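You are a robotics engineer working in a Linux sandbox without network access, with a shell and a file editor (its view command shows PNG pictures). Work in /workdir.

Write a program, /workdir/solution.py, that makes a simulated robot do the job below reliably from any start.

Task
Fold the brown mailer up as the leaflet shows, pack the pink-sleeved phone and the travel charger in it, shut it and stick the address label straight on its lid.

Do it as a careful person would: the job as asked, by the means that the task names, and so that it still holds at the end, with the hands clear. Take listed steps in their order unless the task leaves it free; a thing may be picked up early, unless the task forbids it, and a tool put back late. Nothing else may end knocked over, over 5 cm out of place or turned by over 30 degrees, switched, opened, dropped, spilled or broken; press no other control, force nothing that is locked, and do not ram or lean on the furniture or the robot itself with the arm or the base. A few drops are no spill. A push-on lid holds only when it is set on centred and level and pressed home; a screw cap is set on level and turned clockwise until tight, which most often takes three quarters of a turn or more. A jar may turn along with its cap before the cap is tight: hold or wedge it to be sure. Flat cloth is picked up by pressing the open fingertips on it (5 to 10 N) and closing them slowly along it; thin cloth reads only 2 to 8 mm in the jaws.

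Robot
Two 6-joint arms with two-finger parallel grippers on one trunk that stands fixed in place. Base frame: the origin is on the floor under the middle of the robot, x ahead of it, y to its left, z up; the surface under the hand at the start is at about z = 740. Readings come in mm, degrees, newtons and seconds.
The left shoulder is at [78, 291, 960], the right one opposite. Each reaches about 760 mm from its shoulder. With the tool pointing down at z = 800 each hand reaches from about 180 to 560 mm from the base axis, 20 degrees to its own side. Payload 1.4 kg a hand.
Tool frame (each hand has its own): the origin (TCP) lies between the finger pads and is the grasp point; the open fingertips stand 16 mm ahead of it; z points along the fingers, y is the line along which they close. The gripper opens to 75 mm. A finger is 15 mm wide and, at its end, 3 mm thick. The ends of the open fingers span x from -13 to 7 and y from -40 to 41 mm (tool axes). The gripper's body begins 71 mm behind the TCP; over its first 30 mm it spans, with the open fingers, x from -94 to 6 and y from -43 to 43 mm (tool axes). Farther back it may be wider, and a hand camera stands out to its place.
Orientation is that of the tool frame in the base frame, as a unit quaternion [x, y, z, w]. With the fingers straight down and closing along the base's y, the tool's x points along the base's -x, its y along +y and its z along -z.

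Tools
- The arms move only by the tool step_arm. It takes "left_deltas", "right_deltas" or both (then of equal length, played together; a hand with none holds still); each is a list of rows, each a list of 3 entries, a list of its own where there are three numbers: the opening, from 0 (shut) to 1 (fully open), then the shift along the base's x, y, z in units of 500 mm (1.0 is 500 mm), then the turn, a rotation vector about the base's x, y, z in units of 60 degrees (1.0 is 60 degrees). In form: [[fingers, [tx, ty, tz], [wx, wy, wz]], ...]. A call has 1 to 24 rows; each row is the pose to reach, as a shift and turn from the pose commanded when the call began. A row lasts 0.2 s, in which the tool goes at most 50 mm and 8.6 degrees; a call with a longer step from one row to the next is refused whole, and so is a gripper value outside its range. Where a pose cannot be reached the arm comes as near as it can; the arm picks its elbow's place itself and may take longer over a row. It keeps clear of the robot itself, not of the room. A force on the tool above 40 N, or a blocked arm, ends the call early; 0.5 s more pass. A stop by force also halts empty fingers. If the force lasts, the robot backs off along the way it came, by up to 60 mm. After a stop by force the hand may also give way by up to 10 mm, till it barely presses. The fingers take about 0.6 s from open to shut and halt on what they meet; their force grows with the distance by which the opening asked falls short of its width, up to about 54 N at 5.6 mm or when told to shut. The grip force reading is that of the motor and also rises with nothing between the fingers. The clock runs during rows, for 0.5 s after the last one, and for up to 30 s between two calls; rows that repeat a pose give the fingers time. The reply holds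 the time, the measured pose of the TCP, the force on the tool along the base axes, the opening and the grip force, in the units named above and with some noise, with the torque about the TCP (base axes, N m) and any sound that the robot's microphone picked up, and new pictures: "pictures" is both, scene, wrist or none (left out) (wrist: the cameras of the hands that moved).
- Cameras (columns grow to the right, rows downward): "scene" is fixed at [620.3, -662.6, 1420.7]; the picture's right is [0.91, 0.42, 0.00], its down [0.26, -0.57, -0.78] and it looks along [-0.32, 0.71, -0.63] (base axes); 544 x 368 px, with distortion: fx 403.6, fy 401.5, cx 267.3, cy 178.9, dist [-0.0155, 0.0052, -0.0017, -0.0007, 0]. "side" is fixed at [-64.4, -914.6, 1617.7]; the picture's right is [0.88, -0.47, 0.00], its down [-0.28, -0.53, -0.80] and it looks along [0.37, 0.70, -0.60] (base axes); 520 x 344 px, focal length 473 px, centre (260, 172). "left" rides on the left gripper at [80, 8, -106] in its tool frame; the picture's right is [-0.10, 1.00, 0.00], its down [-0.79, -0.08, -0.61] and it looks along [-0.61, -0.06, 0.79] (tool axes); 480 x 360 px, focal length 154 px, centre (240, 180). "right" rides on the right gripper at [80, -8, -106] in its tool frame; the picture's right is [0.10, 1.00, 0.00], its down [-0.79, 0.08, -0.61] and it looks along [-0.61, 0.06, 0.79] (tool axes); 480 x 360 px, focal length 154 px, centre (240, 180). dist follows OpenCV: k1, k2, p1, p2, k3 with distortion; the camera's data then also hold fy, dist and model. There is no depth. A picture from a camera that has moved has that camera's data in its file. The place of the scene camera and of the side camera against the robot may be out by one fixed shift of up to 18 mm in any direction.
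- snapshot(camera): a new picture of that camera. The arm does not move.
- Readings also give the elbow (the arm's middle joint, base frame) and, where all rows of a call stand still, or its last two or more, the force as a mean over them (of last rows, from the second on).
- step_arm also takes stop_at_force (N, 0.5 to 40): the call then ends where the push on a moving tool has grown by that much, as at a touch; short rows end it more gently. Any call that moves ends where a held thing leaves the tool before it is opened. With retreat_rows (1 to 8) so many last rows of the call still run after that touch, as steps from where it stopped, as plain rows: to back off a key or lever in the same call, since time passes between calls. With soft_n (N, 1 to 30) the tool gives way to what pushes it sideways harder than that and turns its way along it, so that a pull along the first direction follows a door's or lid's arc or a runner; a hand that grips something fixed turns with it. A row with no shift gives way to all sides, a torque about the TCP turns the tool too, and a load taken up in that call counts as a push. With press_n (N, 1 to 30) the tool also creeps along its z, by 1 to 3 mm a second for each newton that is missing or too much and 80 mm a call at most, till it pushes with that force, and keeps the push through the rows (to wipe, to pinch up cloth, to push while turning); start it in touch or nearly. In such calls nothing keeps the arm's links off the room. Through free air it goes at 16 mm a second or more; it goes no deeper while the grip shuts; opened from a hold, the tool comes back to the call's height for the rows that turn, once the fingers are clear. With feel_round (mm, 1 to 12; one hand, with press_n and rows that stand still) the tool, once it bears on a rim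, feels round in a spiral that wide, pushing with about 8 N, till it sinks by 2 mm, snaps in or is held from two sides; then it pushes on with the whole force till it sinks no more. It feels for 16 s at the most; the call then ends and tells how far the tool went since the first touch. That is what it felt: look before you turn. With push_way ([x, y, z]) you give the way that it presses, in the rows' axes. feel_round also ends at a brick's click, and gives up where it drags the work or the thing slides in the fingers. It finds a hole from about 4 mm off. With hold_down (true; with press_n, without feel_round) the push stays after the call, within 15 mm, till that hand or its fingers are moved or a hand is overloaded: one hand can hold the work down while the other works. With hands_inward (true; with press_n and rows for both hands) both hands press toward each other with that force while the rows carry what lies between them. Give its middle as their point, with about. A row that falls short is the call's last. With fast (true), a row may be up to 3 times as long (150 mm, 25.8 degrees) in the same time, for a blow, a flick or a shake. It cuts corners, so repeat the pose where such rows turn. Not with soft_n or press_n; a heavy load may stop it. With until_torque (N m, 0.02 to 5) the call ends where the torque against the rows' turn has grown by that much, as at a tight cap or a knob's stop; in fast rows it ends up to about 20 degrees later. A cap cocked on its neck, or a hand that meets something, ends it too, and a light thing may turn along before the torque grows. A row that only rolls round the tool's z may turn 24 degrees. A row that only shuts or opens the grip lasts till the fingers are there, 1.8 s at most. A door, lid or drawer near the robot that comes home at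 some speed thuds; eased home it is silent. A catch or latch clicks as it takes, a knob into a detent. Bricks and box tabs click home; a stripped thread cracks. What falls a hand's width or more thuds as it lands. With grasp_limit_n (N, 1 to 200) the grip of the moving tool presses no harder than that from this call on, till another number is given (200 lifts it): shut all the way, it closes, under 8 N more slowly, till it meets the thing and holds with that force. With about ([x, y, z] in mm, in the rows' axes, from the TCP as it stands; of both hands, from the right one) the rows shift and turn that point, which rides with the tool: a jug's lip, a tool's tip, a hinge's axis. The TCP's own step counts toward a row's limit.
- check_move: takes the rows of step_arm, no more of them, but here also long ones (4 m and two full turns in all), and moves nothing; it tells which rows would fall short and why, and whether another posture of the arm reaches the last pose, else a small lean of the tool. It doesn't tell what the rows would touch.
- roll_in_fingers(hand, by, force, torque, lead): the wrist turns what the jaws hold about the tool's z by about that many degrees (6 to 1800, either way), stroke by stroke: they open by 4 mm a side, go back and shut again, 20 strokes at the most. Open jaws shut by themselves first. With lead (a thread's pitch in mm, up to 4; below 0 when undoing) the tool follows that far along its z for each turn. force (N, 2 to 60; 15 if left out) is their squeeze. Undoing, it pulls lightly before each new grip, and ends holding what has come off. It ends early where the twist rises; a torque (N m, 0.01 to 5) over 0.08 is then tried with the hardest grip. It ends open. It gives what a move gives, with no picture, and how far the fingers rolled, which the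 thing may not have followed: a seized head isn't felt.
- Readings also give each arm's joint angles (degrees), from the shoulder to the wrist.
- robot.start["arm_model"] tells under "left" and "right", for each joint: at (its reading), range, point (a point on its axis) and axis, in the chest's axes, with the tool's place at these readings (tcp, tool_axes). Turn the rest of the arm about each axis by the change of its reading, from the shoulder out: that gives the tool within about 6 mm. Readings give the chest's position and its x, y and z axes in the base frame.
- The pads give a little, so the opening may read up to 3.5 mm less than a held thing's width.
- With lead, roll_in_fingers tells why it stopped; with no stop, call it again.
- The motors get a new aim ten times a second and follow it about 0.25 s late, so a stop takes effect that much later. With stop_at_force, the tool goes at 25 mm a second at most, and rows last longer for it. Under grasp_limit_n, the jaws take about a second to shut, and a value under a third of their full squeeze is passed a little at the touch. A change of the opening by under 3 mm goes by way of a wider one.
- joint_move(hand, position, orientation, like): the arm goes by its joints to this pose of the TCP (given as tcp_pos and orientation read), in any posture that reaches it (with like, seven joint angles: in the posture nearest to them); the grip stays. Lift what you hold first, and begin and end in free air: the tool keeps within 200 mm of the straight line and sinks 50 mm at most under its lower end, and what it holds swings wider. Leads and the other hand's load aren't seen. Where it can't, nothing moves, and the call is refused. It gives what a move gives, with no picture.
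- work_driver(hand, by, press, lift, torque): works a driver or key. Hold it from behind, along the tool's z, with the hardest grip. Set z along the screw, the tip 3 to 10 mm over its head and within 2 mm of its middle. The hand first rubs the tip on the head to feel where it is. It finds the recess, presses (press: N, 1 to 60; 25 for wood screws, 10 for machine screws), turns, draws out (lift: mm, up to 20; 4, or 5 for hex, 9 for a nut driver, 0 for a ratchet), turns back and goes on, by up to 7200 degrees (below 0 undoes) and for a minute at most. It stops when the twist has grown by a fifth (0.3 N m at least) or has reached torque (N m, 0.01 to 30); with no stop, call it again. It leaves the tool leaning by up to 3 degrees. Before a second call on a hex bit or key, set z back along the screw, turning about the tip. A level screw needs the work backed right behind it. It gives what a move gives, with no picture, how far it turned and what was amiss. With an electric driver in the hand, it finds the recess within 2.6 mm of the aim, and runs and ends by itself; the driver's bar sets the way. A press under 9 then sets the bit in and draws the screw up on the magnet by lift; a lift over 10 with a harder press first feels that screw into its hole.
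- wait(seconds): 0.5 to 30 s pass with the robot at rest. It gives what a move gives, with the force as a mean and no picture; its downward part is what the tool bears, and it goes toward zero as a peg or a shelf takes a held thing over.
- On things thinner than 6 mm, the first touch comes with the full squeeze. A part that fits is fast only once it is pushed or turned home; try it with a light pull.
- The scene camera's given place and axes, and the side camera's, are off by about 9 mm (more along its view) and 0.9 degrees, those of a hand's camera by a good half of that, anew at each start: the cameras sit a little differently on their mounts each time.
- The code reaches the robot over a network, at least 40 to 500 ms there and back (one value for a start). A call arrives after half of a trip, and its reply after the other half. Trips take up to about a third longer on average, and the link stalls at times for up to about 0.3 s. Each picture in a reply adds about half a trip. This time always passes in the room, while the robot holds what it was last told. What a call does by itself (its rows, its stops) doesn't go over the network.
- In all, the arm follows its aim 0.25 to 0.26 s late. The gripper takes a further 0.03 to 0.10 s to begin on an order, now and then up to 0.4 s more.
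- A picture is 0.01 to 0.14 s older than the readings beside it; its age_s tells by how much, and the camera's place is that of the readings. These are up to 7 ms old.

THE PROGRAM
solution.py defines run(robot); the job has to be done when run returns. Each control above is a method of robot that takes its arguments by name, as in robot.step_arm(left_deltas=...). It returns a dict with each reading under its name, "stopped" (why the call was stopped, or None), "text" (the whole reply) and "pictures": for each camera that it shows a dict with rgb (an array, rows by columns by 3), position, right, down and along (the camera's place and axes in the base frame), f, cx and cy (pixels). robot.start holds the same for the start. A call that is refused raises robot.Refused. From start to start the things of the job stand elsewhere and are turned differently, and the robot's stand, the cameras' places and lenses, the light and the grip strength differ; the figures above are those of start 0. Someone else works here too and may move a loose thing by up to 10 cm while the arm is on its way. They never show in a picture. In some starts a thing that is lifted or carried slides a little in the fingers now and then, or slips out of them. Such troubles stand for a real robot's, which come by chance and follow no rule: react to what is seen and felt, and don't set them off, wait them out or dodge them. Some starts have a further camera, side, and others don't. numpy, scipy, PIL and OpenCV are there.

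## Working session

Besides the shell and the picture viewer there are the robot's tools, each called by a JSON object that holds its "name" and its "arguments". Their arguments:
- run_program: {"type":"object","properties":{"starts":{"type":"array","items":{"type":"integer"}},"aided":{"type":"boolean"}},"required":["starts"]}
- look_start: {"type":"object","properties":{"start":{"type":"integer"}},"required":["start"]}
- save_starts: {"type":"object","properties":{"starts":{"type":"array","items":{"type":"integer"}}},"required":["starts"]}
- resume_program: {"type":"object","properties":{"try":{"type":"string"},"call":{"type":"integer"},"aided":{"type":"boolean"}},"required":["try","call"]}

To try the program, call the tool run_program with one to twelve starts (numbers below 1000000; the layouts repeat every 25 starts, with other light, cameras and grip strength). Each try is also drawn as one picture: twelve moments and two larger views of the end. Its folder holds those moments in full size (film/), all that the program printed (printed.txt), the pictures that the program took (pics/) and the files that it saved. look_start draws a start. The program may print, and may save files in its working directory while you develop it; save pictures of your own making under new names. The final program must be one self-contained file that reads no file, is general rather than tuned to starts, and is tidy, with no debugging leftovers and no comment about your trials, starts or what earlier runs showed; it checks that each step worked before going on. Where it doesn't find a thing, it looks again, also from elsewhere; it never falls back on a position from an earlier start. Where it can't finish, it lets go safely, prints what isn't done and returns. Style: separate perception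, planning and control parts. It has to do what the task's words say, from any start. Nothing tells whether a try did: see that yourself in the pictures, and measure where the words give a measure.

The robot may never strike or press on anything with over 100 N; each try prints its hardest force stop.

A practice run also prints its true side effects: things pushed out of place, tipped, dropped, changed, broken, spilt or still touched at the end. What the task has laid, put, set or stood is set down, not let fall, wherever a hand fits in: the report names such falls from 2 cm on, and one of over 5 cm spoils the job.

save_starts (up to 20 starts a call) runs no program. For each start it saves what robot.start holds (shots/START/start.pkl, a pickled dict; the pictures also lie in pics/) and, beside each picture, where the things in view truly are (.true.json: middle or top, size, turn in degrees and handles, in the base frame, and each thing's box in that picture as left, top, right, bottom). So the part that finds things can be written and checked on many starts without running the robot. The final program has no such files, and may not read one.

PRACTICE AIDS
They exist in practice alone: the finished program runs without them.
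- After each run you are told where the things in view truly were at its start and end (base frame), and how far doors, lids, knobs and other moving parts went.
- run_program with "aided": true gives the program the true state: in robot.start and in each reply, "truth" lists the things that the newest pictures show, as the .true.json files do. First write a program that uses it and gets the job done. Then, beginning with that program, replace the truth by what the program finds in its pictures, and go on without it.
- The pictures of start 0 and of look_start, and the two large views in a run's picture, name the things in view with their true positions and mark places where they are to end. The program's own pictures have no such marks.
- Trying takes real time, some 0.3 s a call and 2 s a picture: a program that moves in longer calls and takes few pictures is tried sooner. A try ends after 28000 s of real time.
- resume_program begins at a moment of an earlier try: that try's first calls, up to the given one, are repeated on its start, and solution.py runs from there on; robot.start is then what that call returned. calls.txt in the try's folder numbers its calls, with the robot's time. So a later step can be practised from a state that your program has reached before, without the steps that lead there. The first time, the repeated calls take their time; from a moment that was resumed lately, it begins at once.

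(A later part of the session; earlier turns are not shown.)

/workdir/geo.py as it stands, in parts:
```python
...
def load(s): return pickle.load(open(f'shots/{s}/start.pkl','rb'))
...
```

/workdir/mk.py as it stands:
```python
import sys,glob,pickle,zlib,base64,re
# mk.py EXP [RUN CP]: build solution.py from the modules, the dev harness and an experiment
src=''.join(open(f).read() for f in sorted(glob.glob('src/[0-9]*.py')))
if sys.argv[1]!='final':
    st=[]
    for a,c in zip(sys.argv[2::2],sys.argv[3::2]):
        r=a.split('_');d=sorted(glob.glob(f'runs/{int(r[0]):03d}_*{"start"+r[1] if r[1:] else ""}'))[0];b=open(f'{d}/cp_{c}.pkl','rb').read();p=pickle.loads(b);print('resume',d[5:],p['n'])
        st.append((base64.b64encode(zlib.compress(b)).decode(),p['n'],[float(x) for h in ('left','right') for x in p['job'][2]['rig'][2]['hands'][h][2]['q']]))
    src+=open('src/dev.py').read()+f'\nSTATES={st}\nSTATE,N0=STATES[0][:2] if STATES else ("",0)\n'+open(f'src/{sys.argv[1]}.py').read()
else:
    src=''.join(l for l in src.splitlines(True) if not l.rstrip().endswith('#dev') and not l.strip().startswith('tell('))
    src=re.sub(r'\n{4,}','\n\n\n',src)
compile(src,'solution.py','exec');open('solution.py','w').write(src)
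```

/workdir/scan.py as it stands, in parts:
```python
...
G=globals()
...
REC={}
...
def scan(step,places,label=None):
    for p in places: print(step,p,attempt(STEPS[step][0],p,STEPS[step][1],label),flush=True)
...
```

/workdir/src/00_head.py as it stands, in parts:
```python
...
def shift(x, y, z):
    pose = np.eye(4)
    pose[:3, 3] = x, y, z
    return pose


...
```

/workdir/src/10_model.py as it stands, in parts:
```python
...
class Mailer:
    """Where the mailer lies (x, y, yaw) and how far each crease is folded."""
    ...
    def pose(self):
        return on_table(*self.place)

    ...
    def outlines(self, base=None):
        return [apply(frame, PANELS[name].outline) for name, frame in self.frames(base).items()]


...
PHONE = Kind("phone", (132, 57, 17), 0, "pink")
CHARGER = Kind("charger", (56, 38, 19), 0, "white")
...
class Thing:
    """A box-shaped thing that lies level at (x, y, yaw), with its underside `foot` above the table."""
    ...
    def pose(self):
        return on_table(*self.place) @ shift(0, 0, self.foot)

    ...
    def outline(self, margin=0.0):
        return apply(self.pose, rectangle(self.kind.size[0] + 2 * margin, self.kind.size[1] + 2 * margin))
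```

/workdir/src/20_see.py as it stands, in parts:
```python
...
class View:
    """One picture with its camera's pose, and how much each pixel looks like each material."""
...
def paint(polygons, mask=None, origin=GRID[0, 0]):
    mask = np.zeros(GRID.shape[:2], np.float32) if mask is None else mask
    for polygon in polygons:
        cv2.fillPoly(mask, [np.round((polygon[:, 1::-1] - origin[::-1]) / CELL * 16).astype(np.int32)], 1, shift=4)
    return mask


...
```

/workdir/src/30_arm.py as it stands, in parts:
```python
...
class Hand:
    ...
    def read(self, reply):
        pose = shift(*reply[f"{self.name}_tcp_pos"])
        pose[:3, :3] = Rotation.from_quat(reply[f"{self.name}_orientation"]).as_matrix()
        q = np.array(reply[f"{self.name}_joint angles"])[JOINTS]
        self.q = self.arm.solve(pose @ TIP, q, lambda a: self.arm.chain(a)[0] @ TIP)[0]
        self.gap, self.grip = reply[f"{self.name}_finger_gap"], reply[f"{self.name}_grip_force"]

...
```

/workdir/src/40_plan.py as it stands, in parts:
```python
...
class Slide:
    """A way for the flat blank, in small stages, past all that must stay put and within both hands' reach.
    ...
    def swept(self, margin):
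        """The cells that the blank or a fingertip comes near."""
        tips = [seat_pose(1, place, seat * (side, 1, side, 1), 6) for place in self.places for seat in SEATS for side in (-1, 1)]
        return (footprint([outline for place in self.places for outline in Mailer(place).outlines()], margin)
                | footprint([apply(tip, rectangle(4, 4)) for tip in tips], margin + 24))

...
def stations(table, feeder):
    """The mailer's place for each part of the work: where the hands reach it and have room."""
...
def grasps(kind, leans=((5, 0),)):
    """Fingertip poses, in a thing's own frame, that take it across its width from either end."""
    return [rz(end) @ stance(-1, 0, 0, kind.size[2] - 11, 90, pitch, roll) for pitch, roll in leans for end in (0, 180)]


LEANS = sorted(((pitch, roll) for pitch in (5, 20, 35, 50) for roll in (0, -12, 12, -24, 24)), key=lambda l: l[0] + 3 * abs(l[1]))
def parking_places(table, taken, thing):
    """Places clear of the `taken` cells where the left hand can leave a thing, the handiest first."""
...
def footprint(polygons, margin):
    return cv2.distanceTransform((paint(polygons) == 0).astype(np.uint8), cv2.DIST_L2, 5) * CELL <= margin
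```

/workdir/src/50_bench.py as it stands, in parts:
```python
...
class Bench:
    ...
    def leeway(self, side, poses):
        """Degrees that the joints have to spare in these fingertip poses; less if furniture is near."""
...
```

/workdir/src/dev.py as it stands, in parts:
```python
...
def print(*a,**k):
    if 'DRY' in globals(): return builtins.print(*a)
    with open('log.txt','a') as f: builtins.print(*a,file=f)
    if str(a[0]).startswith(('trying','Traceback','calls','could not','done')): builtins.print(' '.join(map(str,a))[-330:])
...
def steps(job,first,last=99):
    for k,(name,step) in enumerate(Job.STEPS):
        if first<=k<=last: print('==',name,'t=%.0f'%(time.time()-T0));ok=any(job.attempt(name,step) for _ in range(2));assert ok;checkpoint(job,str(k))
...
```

```bash
cd /workdir && cat > src/x45.py <<'E'
def experiment(job,r):
    steps(job,0,0)
E
python3 mk.py x45; sed -n 1,140p src/30_arm.py
```

```text
# ============================================================================ arm control

JOINTS = [0, 1, 3, 4, 5, 6]                                     # the third reading is a fixed joint
COMPLIANCE = np.array([0.72, 0.72, 0.72, 5.4, 5.4, 5.4])        # motor control, degrees per N m
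FLEX = np.array([0.05, 0.05, 0.05, 0.75, 0.75, 0.75])           # beyond the motor, degrees per N m
SAG = np.array([0.0, 0.13, 0.05, 0.9, 0.85, 0.0])               # the same under the gripper's own weight
FRICTION = np.array([0.18, 0.45, 0.42, 0.28, 0.3, 0.3])         # degrees by which a joint trails
TIP = shift(4.5, 0, 17.5)                                       # between the fingertips, in the tool frame
OPEN = 75.0
FAST, BRISK, SLOW = 40.0, 15.0, 5.0                             # mm per row

Stop = namedtuple("Stop", "pose gap step push", defaults=(None, FAST, (0, 0, 0)))
Stop.__doc__ = "A fingertip pose to reach, the opening, the pace, and the force (N) to exert there."


class Trouble(Exception):
    """A step did not go as planned."""


class OutOfReach(Trouble):
    """A hand could not get to a pose."""


def raised(stop, height):
    return stop._replace(pose=shift(0, 0, height) @ stop.pose)


def backed(stop, distance):
    """The stop moved back along the fingers."""
    return stop._replace(pose=stop.pose @ shift(0, 0, -distance))


def blend(a, b, share):
    pose = turn(share * turn_of(b @ inv(a))) @ a
    pose[:3, 3] = a[:3, 3] + share * (b[:3, 3] - a[:3, 3])
    return pose


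def difference(a, b):
    """Shift and turn that lead from pose b to pose a."""
    return np.concatenate([a[:3, 3] - b[:3, 3], turn_of(a @ inv(b))])


class Arm:
    """Kinematics of one arm, both as its motors read them and as calibrated."""

    SLACK = np.array([3.0] * 6 + [20, 20, 6, 0.4, 1.2, 1.5] + [5, 5, 6, 0.5, 0.4, 0.4])

    def __init__(self, hand, start):
        model = start["arm_model"][hand]
        chest = shift(*start["chest position"])
        chest[:3, :3] = Rotation.from_matrix(np.transpose(start["chest axes"])).as_matrix()
        self.hand = hand
        self.zero = np.array(model["at"])[JOINTS]
        self.limits = np.array(model["range"])[JOINTS].T
        self.points = apply(chest, np.array(model["point"])[JOINTS])
        self.axes = unit(np.array(model["axis"])[JOINTS]) @ chest[:3, :3].T
        self.tool = shift(*model["tcp"])
        self.tool[:3, :3] = Rotation.from_matrix(np.transpose(model["tool_axes"])).as_matrix()
        self.tool = chest @ self.tool
        self.set_errors(np.zeros(18))

    def set_errors(self, errors):
        """Joint offsets, the error of the arm's foot and that of the camera's mount."""
        self.errors = errors
        self.foot = nudge(errors[6:12], self.points[0])
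        self.mount = nudge(errors[12:], np.zeros(3))

    def chain(self, q):
        """Tool pose as read, with each joint's place and axis."""
        pose, points, axes = np.eye(4), np.empty((6, 3)), np.empty((6, 3))
        for k in range(6):
            points[k], axes[k] = pose[:3, :3] @ self.points[k] + pose[:3, 3], pose[:3, :3] @ self.axes[k]
            step = turn(self.axes[k] * (q[k] - self.zero[k]))
            step[:3, 3] = self.points[k] - step[:3, :3] @ self.points[k]
            pose = pose @ step
        return pose @ self.tool, points, axes

    def levers(self, q):
        """Joint torques (N m) per newton on the fingertip, one row for each joint."""
        pose, points, axes = self.chain(q)
        return np.cross(axes, (pose @ TIP)[:3, 3] - points) / 1000

    def tip(self, q, load=0.0):
        """True fingertip pose at these motor angles, with `load` as outer torques on the joints."""
        pose, points, axes = self.chain(q)
        weight = np.cross(axes, apply(pose, (0, 0, -80)) - points)[:, 2] * -0.008
        return self.foot @ self.chain(q + self.errors[:6] + SAG * weight + FLEX * load)[0] @ TIP

    def camera(self, q, read):
        """True pose of the hand's camera, given its pose as read."""
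        return self.tip(q) @ inv(self.chain(q)[0] @ TIP) @ read @ self.mount

    def solve(self, goal, q, forward=None):
        """Motor angles near q that give this fingertip pose, and how far they miss it."""
        forward = forward or self.tip
        for _ in range(25):
            miss = difference(goal, forward(q))
            if np.abs(miss).max() < 0.05:
                break
            pose, points, axes = self.chain(q)
            slope = np.vstack([np.radians(np.cross(axes, (pose @ TIP)[:3, 3] - points)).T, axes.T])
            change = np.linalg.solve(slope.T @ slope + 0.002 * np.eye(6), slope.T @ miss)
            q = np.clip(q + change * min(1, 30 / np.abs(change).max()), *self.limits)
        return q, np.abs(miss).max()

    def reach(self, goal, q):
        """Like solve, but with the wrist free to turn the other way round."""
        seeds = [q] + [np.r_[q[:3], 30, 90, roll] for roll in (-90, 0, 90)]
        for seed in seeds:
            found, miss = self.solve(goal, seed)
            if miss < 1:
                break
        return found, miss

    def calibrate(self, sightings, fingertips):
        """Fit the errors to camera poses found in pictures and to the fingertips seen in them.

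        A sighting is (motor angles, camera pose as read, view with the pose found, its covariance).
        """
        q, read, view, _ = sightings[0]
        nominal = inv(self.chain(q)[0]) @ read
        floor = np.diag([0.6 ** 2] * 3 + [0.2 ** 2] * 3)
        weights = [np.linalg.cholesky(np.linalg.inv(cover + floor)).T for *_, cover in sightings]

        def misses(errors):
            self.set_errors(errors)
            out = []
            for (q, read, view, _), weight in zip(sightings, weights):
                change = view.pose @ inv(self.camera(q, read))
                out.append(weight @ np.concatenate([apply(change, view.pivot) - view.pivot, turn_of(change)]))
            return np.array(out)

        def residuals(errors):
            seen = misses(errors).ravel()
            tips = (view.project(SEEN_FINGERTIPS, nominal @ self.mount) - fingertips) / 0.5
            return np.concatenate([seen, tips.ravel(), errors / self.SLACK])
```

{"name": "run_program", "arguments": {"starts": [4022], "aided": true}}

```text
start 4022: the program ran to its end; ended at 96 s after 86 calls; force stops 0; side effects: none; picture: runs/097_start4022/film.png
truly, at the start (base frame, mm): brown mailer middle [411.0, -37.0, 741.0], turned 62.0 degrees; pink-sleeved phone middle [293.0, 322.0, 748.0], turned -48.0 degrees; brown mailer inside top [407.0, -35.0, 743.0], turned 62.0 degrees; travel charger middle [437.0, 276.0, 749.0], turned 151.0 degrees; address label middle [276.0, -352.0, 815.0], turned -103.0 degrees; brown mailer left back ear middle [280.0, -102.0, 741.0], turned to 0.0 degrees (shut 90.0, open 0.0); brown mailer left outer wall middle [350.0, -149.0, 741.0], turned to -0.0 degrees (shut 90.0, open 0.0); brown mailer right lid wing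 middle [312.0, 139.0, 741.0], turned to 0.0 degrees (shut 90.0, open 0.0); brown mailer left wall top middle [335.0, -178.0, 741.0], turned to 0.0 degrees (shut 90.0, open 0.0); brown mailer right back ear middle [394.0, 108.0, 741.0], turned to 0.0 degrees (shut 90.0, open 0.0); brown mailer back wall middle [335.0, 4.0, 741.0], turned to -0.0 degrees (shut 90.0, open 0.0); brown mailer left inner wall middle [320.0, -206.0, 741.0], turned to 0.0 degrees (shut 90.0, open 0.0); brown mailer left lid wing middle [209.0, -51.0, 741.0], turned to 0.0 degrees (shut 90.0, open 0.0); brown mailer left front ear middle [428.0, -182.0, 741.0], turned to -0.0 degrees (shut 90.0, open 0.0); brown mailer lid middle [262.0, 44.0, 741.0], turned to -0.0 degrees (shut 90.0, open 0.0); brown mailer front wall middle [486.0, -77.0, 741.0], turned to 0.0 degrees (shut 90.0, open 0.0)
truly, at the end (base frame, mm): brown mailer middle [411.0, -37.0, 741.0], turned 62.0 degrees; pink-sleeved phone middle [293.0, 322.0, 748.0], turned -48.0 degrees; brown mailer inside top [407.0, -35.0, 743.0], turned 62.0 degrees; travel charger middle [437.0, 276.0, 749.0], turned 151.0 degrees; address label middle [276.0, -352.0, 815.0], turned -103.0 degrees; label feeder middle [318.0, -361.0, 777.0], turned -103.0 degrees; brown mailer left inner wall middle [320.0, -206.0, 741.0], turned to 0.0 degrees (shut 90.0, open 0.0); brown mailer left wall top middle [335.0, -178.0, 741.0], turned to 0.0 degrees (shut 90.0, open 0.0); brown mailer left outer wall middle [350.0, -149.0, 741.0], turned to -0.0 degrees (shut 90.0, open 0.0); brown mailer left front ear middle [428.0, -182.0, 741.0], turned to -0.0 degrees (shut 90.0, open 0.0); brown mailer right lid wing middle [312.0, 139.0, 741.0], turned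 to 0.0 degrees (shut 90.0, open 0.0); yellow screen cloth middle [534.0, 421.0, 760.0]; brown mailer left back ear middle [280.0, -102.0, 741.0], turned to 0.0 degrees (shut 90.0, open 0.0); pink polishing cloth middle [540.0, -444.0, 758.0]; brown mailer right back ear middle [394.0, 108.0, 741.0], turned to 0.0 degrees (shut 90.0, open 0.0); brown mailer tuck flap middle [191.0, 82.0, 741.0], turned to -0.0 degrees (shut 90.0, open 0.0)
truly, parts that move: brown mailer left back ear turns from 90 (shut) to 0 (open) degrees: 0 at the start, 0 to 0 on the way, 0 at the end; brown mailer left outer wall turns from 90 (shut) to 0 (open) degrees: -0 at the start, -0 to -0 on the way, -0 at the end; brown mailer right lid wing turns from 90 (shut) to 0 (open) degrees: 0 at the start, 0 to 0 on the way, 0 at the end; brown mailer left wall top turns from 90 (shut) to 0 (open) degrees: 0 at the start, 0 to 0 on the way, 0 at the end; brown mailer right back ear turns from 90 (shut) to 0 (open) degrees: 0 at the start, 0 to 0 on the way, 0 at the end; brown mailer back wall turns from 90 (shut) to 0 (open) degrees: -0 at the start, -0 to -0 on the way, -0 at the end; brown mailer left inner wall turns from 90 (shut) to 0 (open) degrees: 0 at the start, 0 to 0 on the way, 0 at the end; brown mailer left lid wing turns from 90 (shut) to 0 (open) degrees: 0 at the start, 0 to 0 on the way, 0 at the end
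calls 86 real 183
```

```bash
cd /workdir && cp sol_094.py solution.py; cat runs/097_start4022/log.txt | cut -c1-260; cat scan.py
```

```text
== find the things t=0
   found mailer scene [420.3 -38.8  61.3] 278
   found label [ 282.9 -354.8 -102.4] 77 1.73
   misses [1.8 4.5 1.7 0.9 0.4 0.6 0.1 0.8 0.9 0.5] [-0.4 -0.4 -0.2  3.2  0.3 -5.9 19.4  5.9 -3.6 -0.2 -0.4 -0.1 -4.1 -0.6 -4.6  0.1  0.5  0.4]
   misses [0.3 0.5 0.7 0.9 0.8 0.4 0.4] [ 0.2 -0.1 -0.2 -1.5 -0.1 -2.1  2.3 -1.4  0.4  0.5 -0.8 -0.   3.5  1.8 11.6  0.  -0.1  0.6]
   check [(array([1.3, 0.9, 0.2]), 198), (array([-0.3, -0.3, -0.1]), 224)]
   found label [ 270.9 -355.3 -102.9] 77 1.73
   found phone [292.3 319.4 -48.2] 80 1.65
   found charger [436.8 273.5 -28.9] 80 1.81
CP 0 86
calls 86 real 183
# scan.py: kinematic scans of composite moves (exec it)
import sys,glob,pickle,numpy as np
G=globals()
for f in sorted(glob.glob('/workdir/src/[0-9]*.py')): exec(compile(open(f).read().replace("if router.lack > 3: print('   tight route', side, round(router.lack))","REC['lack']=max(REC['lack'],router.lack)"),f,'exec'))
np.set_printoptions(precision=0,suppress=True,linewidth=200)
tell=lambda *a,**k:None
START=pickle.load(open('/workdir/shots/2/start.pkl','rb'))
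MAPS=pickle.load(open('/workdir/maps.pkl','rb'))
class FR:
    start=START
REC={}
def dmove(self,paths,**o):
    for name,s in paths.items():
        H=self[name];rows,end=H.rows([s] if isinstance(s,Stop) else s);A=np.array([a for a,_ in rows])
        m=np.minimum(A-H.arm.limits[0],H.arm.limits[1]-A);m[:,2]-=10
        if m.min()<REC['margin'][0]: REC['margin']=(m.min(),name[0]+str(m.min(0).argmin()),sys._getframe(1).f_code.co_name,sys._getframe(1).f_lineno)
        O=self[HANDS[1-HANDS.index(name)]];oc,orr=balls(O.arm,O.plan,O.opening)
        for q,g in rows[::2]:
            c,r=balls(H.arm,q,g);fn=sys._getframe(1).f_code.co_name
            d=(ROBOT_STAND.distance(c)-r).min()
            if d<REC['stand'][0]: REC['stand']=(d,fn)
            if JOB.feeder is not None and fn not in('peel_label',):
                d=(block(JOB.feeder@shift(0,-6,0),FEEDER_SIZE[0],FEEDER_SIZE[1]+12,75).distance(c)-r).min()
                if d<REC['feeder'][0]: REC['feeder']=(d,fn)
        REC['rows']+=len(rows)
        H.goal,H.push,H.plan,H.lead=end;H.q=H.plan.copy();H.aim,H.opening=rows[-1];H.gap=H.opening
    REC['calls']+=1
Rig.anchor=lambda self,n:setattr(self[n],'astray',False)
Rig.move=dmove;Rig.settle=lambda *a,**k:None
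def attempt(act,place,folds={},label=None,errors=None):
    global JOB
    REC.update(margin=(99,),stand=(99,),feeder=(99,),lack=0,rows=0,calls=0)
    JOB=job=Job(FR);job.mailer=Mailer(place,folds)
    for h in HANDS:
        H=job.rig[h]
        if errors is not None: H.arm.set_errors(errors[h]);H.forget_aim()
    if label is not None: job.note_feeder(Thing(LABEL,label))
    try:
        job.park(-1,1);REC.update(lack=0);act(job)
    except Trouble as e:
        import traceback;return 'FAIL '+' '.join(f'{f.name}:{f.lineno}' for f in traceback.extract_tb(e.__traceback__)[2:-2])+' '+str(e)[4:9]
    f=lambda t:' '.join(f'{x:.0f}' if isinstance(x,float) else str(x) for x in t)
    return f"m[{f(REC['margin'])}] "+' '.join(f"{k}[{f(REC[k])}]" for k in('stand','feeder') if REC[k][0]<25)+(f" lack {REC['lack']:.0f}" if REC['lack']>3 else '')
F1={'front':85,('front_ear',-1):-14,('front_ear',1):-14}
F2={**F1,'back':85,('back_ear',-1):-7,('back_ear',1):-7}
F3={**F2,**{(w+'_ear',s):90 for w in('front','back') for s in(-1,1)}}
F4={**F3,'front':89,**{(c,s):90 for c in('outer','top','inner') for s in(-1,1)}}
F5={**F4,('wing',1):92,('wing',-1):92}
F6={**F5,'back':90,'lid':90,'tuck':90}
def ears(j):
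    for w,s in (('front',-1),('front',1),('back',1),('back',-1)): j.fold_ear(s,w)
STEPS={'front':(lambda j:j.raise_front(-1),{}),'frontR':(lambda j:j.raise_front(1),{}),'back':(lambda j:j.raise_back(-1),F1),'backR':(lambda j:j.raise_back(1),F1),'ears':(ears,F2),
 'sideR':(lambda j:(j.roll_side(1),j.press_home(1,-8)),F3),'sideL':(lambda j:(j.roll_side(-1),j.press_home(-1,-8)),F3),
 'wings':(lambda j:(j.fold_wing(1),j.fold_wing(-1)),F4),'lid':(lambda j:(j.crank_tuck(1),j.shut_lid(-1)),F5)}
def scan(step,places,label=None):
    for p in places: print(step,p,attempt(STEPS[step][0],p,STEPS[step][1],label),flush=True)
def record(act,folds,place=(380,0,-90)):
    "stops of a composite move in the mailer's frame, per hand"
    global JOB
    S={h:[] for h in HANDS};B=inv(on_table(*place));keep=Rig.move,Bench.travel,Bench.park,Moves.push_round
    def mv(self,paths,**o):
        f=sys._getframe(1)
        while f.f_code.co_name in('tr','pr','<genexpr>'): f=f.f_back
        for n,s in paths.items():
            H=self[n]
            for x in ([s] if isinstance(s,Stop) else s):
                S[n].append((B@x.pose,B[:3,:3]@np.array(x.push,float),x.gap if x.gap is not None else H.opening,f.f_code.co_name));H.goal=x.pose;H.opening=H.gap=S[n][-1][2]
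    def tr(self,side,stop,*then,**o): mv(self.rig,{SIDE_HAND[side]:[stop,*then]})
    Rig.move,Bench.travel,Bench.park=mv,tr,lambda *a:None;pp=Hand.pose;Hand.pose=property(lambda s:s.goal)
    JOB=job=Job(FR);job.mailer=Mailer(place,folds)
    try: act(job)
    finally: Rig.move,Bench.travel,Bench.park,Moves.push_round=keep;Hand.pose=pp
    for h in HANDS:
        out=[]
        for s in S[h]:
            if not out or np.abs(difference(s[0],out[-1][0])/(18,18,18,7,7,7)).max()>1 or np.abs(s[1]-out[-1][1]).max()>3: out.append(s)
        S[h]=out
    return S
ARMS={h:Arm(h,START) for h in HANDS}
SEED={h:np.array(START[h+'_joint angles'])[JOINTS] for h in HANDS}
def judge(S,place,feeder=None):
    B=on_table(*place);best=(99,'');st=99;fd=99
    for h in HANDS:
        A=ARMS[h];q=SEED[h]
        for P,F,g,fn in S[h]:
            q,miss=A.reach(B@P,q)
            if miss>1: return -9,h[0]+'x'+fn[:3],st,fd
            aim=q+(COMPLIANCE+FLEX)*(A.levers(q)@(B[:3,:3]@F));m=np.minimum(aim-A.limits[0],A.limits[1]-aim)
            if m.min()<best[0]: best=(m.min(),h[0]+str(m.argmin())+fn[:3])
            c,r=balls(A,q,g);st=min(st,(ROBOT_STAND.distance(c)-r).min())
            if feeder is not None: fd=min(fd,(feeder.distance(c)-r).min())
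    return (*best,st,fd)
def table(S,xs,ys,yaws):
    for w in yaws:
        print('yaw',w,' y=',ys)
        for x in xs:
            R=[judge(S,(x,y,w)) for y in ys]
            print(f'  {x}',' '.join(f'{m:3.0f}{t:5}'+(f's{s:<3.0f}' if s<15 and m>-9 else '    ') for m,t,s,_ in R),flush=True)
```

```bash
cd /workdir && cat > cpl.py <<'E'
exec(open('/workdir/scan.py').read())
def load_cp(path):
    def build(x):
        if isinstance(x,dict): return {build(k):build(v) for k,v in x.items()}
        if isinstance(x,tuple) and len(x)==2 and isinstance(x[0],str) and x[0]=='@K': return G[x[1].upper()]
        if isinstance(x,tuple) and len(x)==3 and isinstance(x[0],str) and x[0]=='@':
            o=object.__new__(G[x[1]]);o.__dict__.update(build(x[2]));return o
        return x
    REC.update(margin=(99,),stand=(99,),feeder=(99,),lack=0,rows=0,calls=0)
    G['JOB']=job=build(pickle.load(open(path,'rb'))['job']);return job
E
cat > t90.py <<'E'
exec(open('cpl.py').read())
job=load_cp('runs/097_start4022/cp_0.pkl');T=job.table
print(T.edge,T.left,job.rig['left'].arm.limits)
goal=np.array(stations(T,job.feeder)['front'],float)
slide=Slide(T,job.feeder,job.mailer.place,goal,32,0);places=stations(T,job.feeder)
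def needed(margin):
    return (slide.swept(margin) | footprint(Mailer(places["sides"]).outlines(), margin + 18)
            | footprint(Mailer(places["back"]).outlines() + Mailer(places["ears"]).outlines(), margin + 4))
th=job.things[PHONE];taken=needed(24)|footprint([job.things[CHARGER].outline()],16)
P=parking_places(T,taken,th);print(np.array(P))
def lw(t,g): return job.leeway(-1,[shift(0,0,z)@t.pose@g for z in (0,70)])
goals=[Thing(PHONE,np.add(p,(0,0,e))) for p in P[:8] for e in (0,180)]
for k,g in enumerate(grasps(PHONE,LEANS)):
    print(LEANS[k//2],k%2,'%.0f'%lw(th,g),np.array([max(lw(goals[i],g),lw(goals[i+1],g)) for i in range(0,16,2)]) if k%2==0 else '')
im=np.dstack([np.minimum(T.room*3,255),taken*120,paint([th.outline(),job.things[CHARGER].outline()])*255+paint([goals[0].outline()])*128]).clip(0,255).astype(np.uint8)
cv2.imwrite('v/t90.png',cv2.resize(im[::-1,::-1],None,fx=2,fy=2,interpolation=0))
E
python3 t90.py
```

```text
176.0 340.0 [[-148.  -88.    2.  -88.    2. -118.]
 [ 173.  118.  175.   88.  178.  118.]]
[[ 280.  304. -135.]
 [ 280.  304. -150.]
 [ 628.  280. -120.]
 [ 320.  332. -165.]
 [ 324.  336. -180.]
 [ 352.  364.  -90.]
 [ 360.  372. -105.]
 [ 352.  364.  -30.]
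 [ 412.  388.  -75.]
 [ 360.  372.  -45.]
 [ 412.  388.  -15.]
 [ 360.  372.  -60.]]
(5, 0) 0 -55 [ -57.  -48.  -inf  -61.  -46. -107. -124.  -76.]
(5, 0) 1 -inf 
(20, 0) 0 -77 [ -41.  -37.  -inf  -55.  -46.  -85. -103.  -91.]
(20, 0) 1 -inf 
(35, 0) 0 -93 [ -23.  -31.  -inf  -49.  -46.  -58.  -78. -102.]
(35, 0) 1 -inf 
(5, -12) 0 -36 [ -45.  -34.  -41.  -46.  -32. -108. -120.  -54.]
(5, -12) 1 -83 
(5, 12) 0 -73 [ -67.  -60.  -inf  -75.  -70. -108. -121. -100.]
(5, 12) 1 -inf 
(50, 0) 0 -118 [ -16.  -inf   31.  -41.  -46.  -30.  -50. -129.]
(50, 0) 1 -inf 
(20, -12) 0 -57 [-28. -22. -inf -40. -32. -88. -96. -66.]
(20, -12) 1 -inf 
(20, 12) 0 -95 [ -53.  -50.  -26.  -69.  -73.  -88. -110. -115.]
(20, 12) 1 -inf 
(35, -12) 0 -73 [ -8. -15. -inf -33. -32. -65. -69. -77.]
(35, -12) 1 -inf 
(35, 12) 0 -110 [ -36.  -44.   -6.  -63.  -74.  -65.  -87. -139.]
(35, 12) 1 -inf 
(5, -24) 0 -17 [ -33.  -20.  -53.  -30.  -25. -109. -115.  -46.]
(5, -24) 1 -95 
(5, 24) 0 -91 [   0.  -91.  -49. -119. -115. -109. -113. -123.]
(5, 24) 1 -inf 
(50, -12) 0 -82 [  6. -25. -inf -25. -32. -39. -40. -84.]
(50, -12) 1 -inf 
(50, 12) 0 -143 [ -inf  -inf   17.  -56.  -75.  -39.  -62. -169.]
(50, 12) 1 -inf 
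(20, -24) 0 -37 [-15.  -7. -77. -24. -25. -93. -90. -51.]
(20, -24) 1 -inf 
(20, 24) 0 -111 [ -64.  -64.  -36. -108. -118.  -93. -117. -141.]
(20, 24) 1 -inf 
(35, -24) 0 -inf [  5.   2. -inf -16. -25. -73. -62. -61.]
(35, -24) 1 -inf 
(35, 24) 0 -124 [ -inf  -inf  -18.  -95. -121.  -73.  -98. -171.]
(35, 24) 1 -inf 
(50, -24) 0 -inf [  23.   -6.  -inf  -14.  -25. -183.  -38.  -69.]
(50, -24) 1 -inf 
(50, 24) 0 -156 [ -inf  -inf    2.  -81. -123.  -49.  -75. -199.]
(50, 24) 1 -inf 
```

View /workdir/v/t90.png

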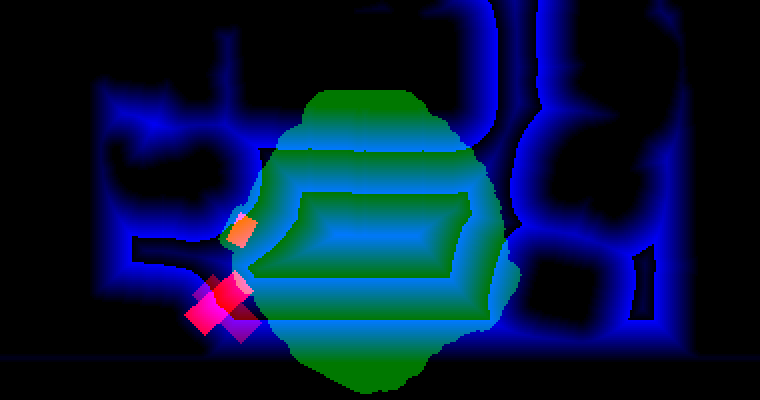

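```bash
cd /workdir && ls runs/097_start4022/pics/*.png | tail -14 | tr '\n' ' '; cat > t91.py <<'E'
exec(open('cpl.py').read())
import json
d=sys.argv[1]
def view(p):
    j=json.load(open(p[:-3]+'json'));j['rgb']=cv2.imread(p)[...,::-1];return View(p.split('_')[-1][:-4],j)
ps=[sorted(glob.glob(d+'/pics/*_left.png'))[-1],sorted(glob.glob(d+'/pics/*_scene.png'))[-1]]
rows=[]
for p in ps:
    v=view(p);im=np.hstack([v.rgb[...,::-1],np.dstack([v.mat*255]*3).astype(np.uint8)]);rows.append(cv2.resize(im,(1000,360)))
cv2.imwrite('v/t91.png',np.vstack(rows))
E
python3 t91.py runs/097_start4022
```

```text
runs/097_start4022/pics/057_left.png runs/097_start4022/pics/060_left.png runs/097_start4022/pics/064_left.png runs/097_start4022/pics/068_left.png runs/097_start4022/pics/071_left.png runs/097_start4022/pics/076_left.png runs/097_start4022/pics/079_right.png runs/097_start4022/pics/083_right.png runs/097_start4022/pics/086_right.png runs/097_start4022/pics/090_right.png runs/097_start4022/pics/093_left.png runs/097_start4022/pics/097_left.png runs/097_start4022/pics/100_left.png runs/097_start4022/pics/101_scene.png 
```

View /workdir/v/t91.png

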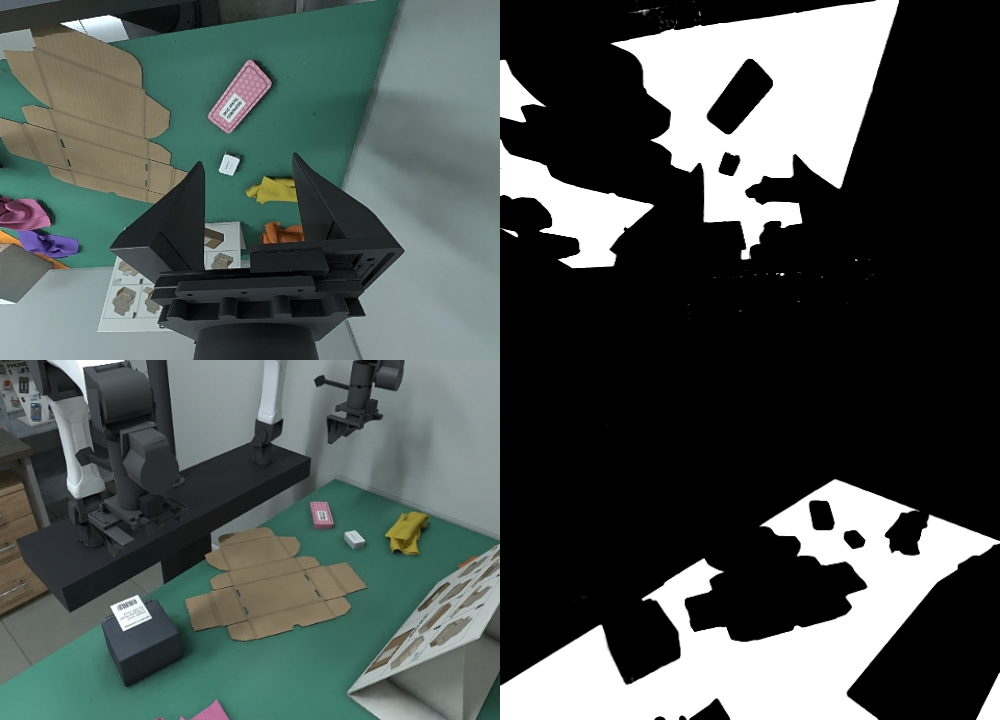

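```bash
cd /workdir && grep -n "class Table" -A90 src/20_see.py
```

```text
389:class Table:
390-    """Where the table is clear: its near and left edges, and each cell's distance from all that must stay put."""
391-
392-    def __init__(self, views, blank, goods):
393-        def near(view):
394-            return np.linalg.norm(GRID - view.pose[:2, 3], axis=-1) < 1.8 * (view.pose[2, 3] - TABLE_Z)
395-
396-        mat = np.max([view.from_above(view.mat) * near(view) for view in views], axis=0) > 0.6
397-        ahead = mat[:, np.abs(GRID[0, :, 1]) < 280]
398-        self.edge = float(np.percentile(GRID[ahead.argmax(0), 0, 0], 35))
399-        beside = mat[np.abs(GRID[:, 0, 0] - self.edge - 90) < 50, ::-1]
400-        self.left = float(np.median(GRID[0, ::-1, 1][beside.argmax(1)]))
401-        loose = cv2.dilate(paint(blank.outlines() + [thing.outline() for thing in goods]), np.ones((9, 9))) > 0
402-        clear = (mat | loose | (GRID[..., 0] < self.edge + 16)) & (GRID[..., 0] > STAND_FRONT)
403-        clear = cv2.medianBlur(clear.astype(np.uint8), 5)
404-        self.room = cv2.distanceTransform(clear, cv2.DIST_L2, 5) * CELL
```

```bash
cd /workdir && cat t90.py t91.py cpl.py ends.py mk.py; wc -l src/*.py solution.py
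```

```text
exec(open('cpl.py').read())
job=load_cp('runs/097_start4022/cp_0.pkl');T=job.table
print(T.edge,T.left,job.rig['left'].arm.limits)
goal=np.array(stations(T,job.feeder)['front'],float)
slide=Slide(T,job.feeder,job.mailer.place,goal,32,0);places=stations(T,job.feeder)
def needed(margin):
    return (slide.swept(margin) | footprint(Mailer(places["sides"]).outlines(), margin + 18)
            | footprint(Mailer(places["back"]).outlines() + Mailer(places["ears"]).outlines(), margin + 4))
th=job.things[PHONE];taken=needed(24)|footprint([job.things[CHARGER].outline()],16)
P=parking_places(T,taken,th);print(np.array(P))
def lw(t,g): return job.leeway(-1,[shift(0,0,z)@t.pose@g for z in (0,70)])
goals=[Thing(PHONE,np.add(p,(0,0,e))) for p in P[:8] for e in (0,180)]
for k,g in enumerate(grasps(PHONE,LEANS)):
    print(LEANS[k//2],k%2,'%.0f'%lw(th,g),np.array([max(lw(goals[i],g),lw(goals[i+1],g)) for i in range(0,16,2)]) if k%2==0 else '')
im=np.dstack([np.minimum(T.room*3,255),taken*120,paint([th.outline(),job.things[CHARGER].outline()])*255+paint([goals[0].outline()])*128]).clip(0,255).astype(np.uint8)
cv2.imwrite('v/t90.png',cv2.resize(im[::-1,::-1],None,fx=2,fy=2,interpolation=0))
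exec(open('cpl.py').read())
import json
d=sys.argv[1]
def view(p):
    j=json.load(open(p[:-3]+'json'));j['rgb']=cv2.imread(p)[...,::-1];return View(p.split('_')[-1][:-4],j)
ps=[sorted(glob.glob(d+'/pics/*_left.png'))[-1],sorted(glob.glob(d+'/pics/*_scene.png'))[-1]]
rows=[]
for p in ps:
    v=view(p);im=np.hstack([v.rgb[...,::-1],np.dstack([v.mat*255]*3).astype(np.uint8)]);rows.append(cv2.resize(im,(1000,360)))
cv2.imwrite('v/t91.png',np.vstack(rows))
exec(open('/workdir/scan.py').read())
def load_cp(path):
    def build(x):
        if isinstance(x,dict): return {build(k):build(v) for k,v in x.items()}
        if isinstance(x,tuple) and len(x)==2 and isinstance(x[0],str) and x[0]=='@K': return G[x[1].upper()]
        if isinstance(x,tuple) and len(x)==3 and isinstance(x[0],str) and x[0]=='@':
            o=object.__new__(G[x[1]]);o.__dict__.update(build(x[2]));return o
        return x
    REC.update(margin=(99,),stand=(99,),feeder=(99,),lack=0,rows=0,calls=0)
    G['JOB']=job=build(pickle.load(open(path,'rb'))['job']);return job
import sys,glob,cv2,numpy as np
# ends.py RUN: last right+left pictures of each start
ds=sorted(glob.glob(f'runs/{int(sys.argv[1]):03d}_start*'));ims=[]
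for d in ds:
    for h in ('right','left'):
        p=sorted(glob.glob(d+f'/pics/*_{h}.png'))[-1];im=cv2.imread(p)
        im=im[60:240,230:450] if h=='right' else im[60:240,30:250]
        im=im.copy();cv2.putText(im,d.split('start')[1],(2,14),0,.5,(0,255,255),1);ims.append(im)
while len(ims)%6: ims.append(ims[0]*0)
cv2.imwrite('v/ends%s.png'%sys.argv[1],np.vstack([np.hstack(ims[i:i+6]) for i in range(0,len(ims),6)]))
import sys,glob,pickle,zlib,base64,re
# mk.py EXP [RUN CP]: build solution.py from the modules, the dev harness and an experiment
src=''.join(open(f).read() for f in sorted(glob.glob('src/[0-9]*.py')))
if sys.argv[1]!='final':
    st=[]
    for a,c in zip(sys.argv[2::2],sys.argv[3::2]):
        r=a.split('_');d=sorted(glob.glob(f'runs/{int(r[0]):03d}_*{"start"+r[1] if r[1:] else ""}'))[0];b=open(f'{d}/cp_{c}.pkl','rb').read();p=pickle.loads(b);print('resume',d[5:],p['n'])
        st.append((base64.b64encode(zlib.compress(b)).decode(),p['n'],[float(x) for h in ('left','right') for x in p['job'][2]['rig'][2]['hands'][h][2]['q']]))
    src+=open('src/dev.py').read()+f'\nSTATES={st}\nSTATE,N0=STATES[0][:2] if STATES else ("",0)\n'+open(f'src/{sys.argv[1]}.py').read()
else:
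    src=''.join(l for l in src.splitlines(True) if not l.rstrip().endswith('#dev') and not l.strip().startswith('tell('))
    src=re.sub(r'\n{4,}','\n\n\n',src)
compile(src,'solution.py','exec');open('solution.py','w').write(src)
    94 src/00_head.py
   128 src/10_model.py
   404 src/20_see.py
   327 src/30_arm.py
   230 src/40_plan.py
   116 src/45_route.py
   205 src/50_bench.py
   603 src/55_moves.py
   305 src/60_job.py
    68 src/ctl0.py
    94 src/dev.py
    13 src/e1.py
    17 src/e2.py
    16 src/e3.py
    17 src/e4.py
    25 src/e5.py
    21 src/e6.py
    16 src/x1.py
    21 src/x10.py
    15 src/x11.py
    24 src/x12.py
    15 src/x13.py
    16 src/x14.py
     8 src/x15.py
     5 src/x16.py
     3 src/x17.py
    11 src/x18.py
     6 src/x19.py
    15 src/x2.py
    10 src/x20.py
    26 src/x21.py
     6 src/x22.py
     4 src/x23.py
    14 src/x24.py
    20 src/x25.py
     2 src/x26.py
    12 src/x3.py
     2 src/x30.py
     2 src/x31.py
     8 src/x32.py
     3 src/x33.py
     7 src/x34.py
     3 src/x35.py
    25 src/x36.py
     6 src/x37.py
     4 src/x38.py
    26 src/x39.py
    17 src/x4.py
    12 src/x40.py
    24 src/x41.py
    12 src/x42.py
    15 src/x43.py
    14 src/x44.py
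     2 src/x45.py
    19 src/x5.py
     9 src/x6.py
    20 src/x7.py
    21 src/x8.py
    19 src/x9.py
  2348 solution.py
  5550 total
```

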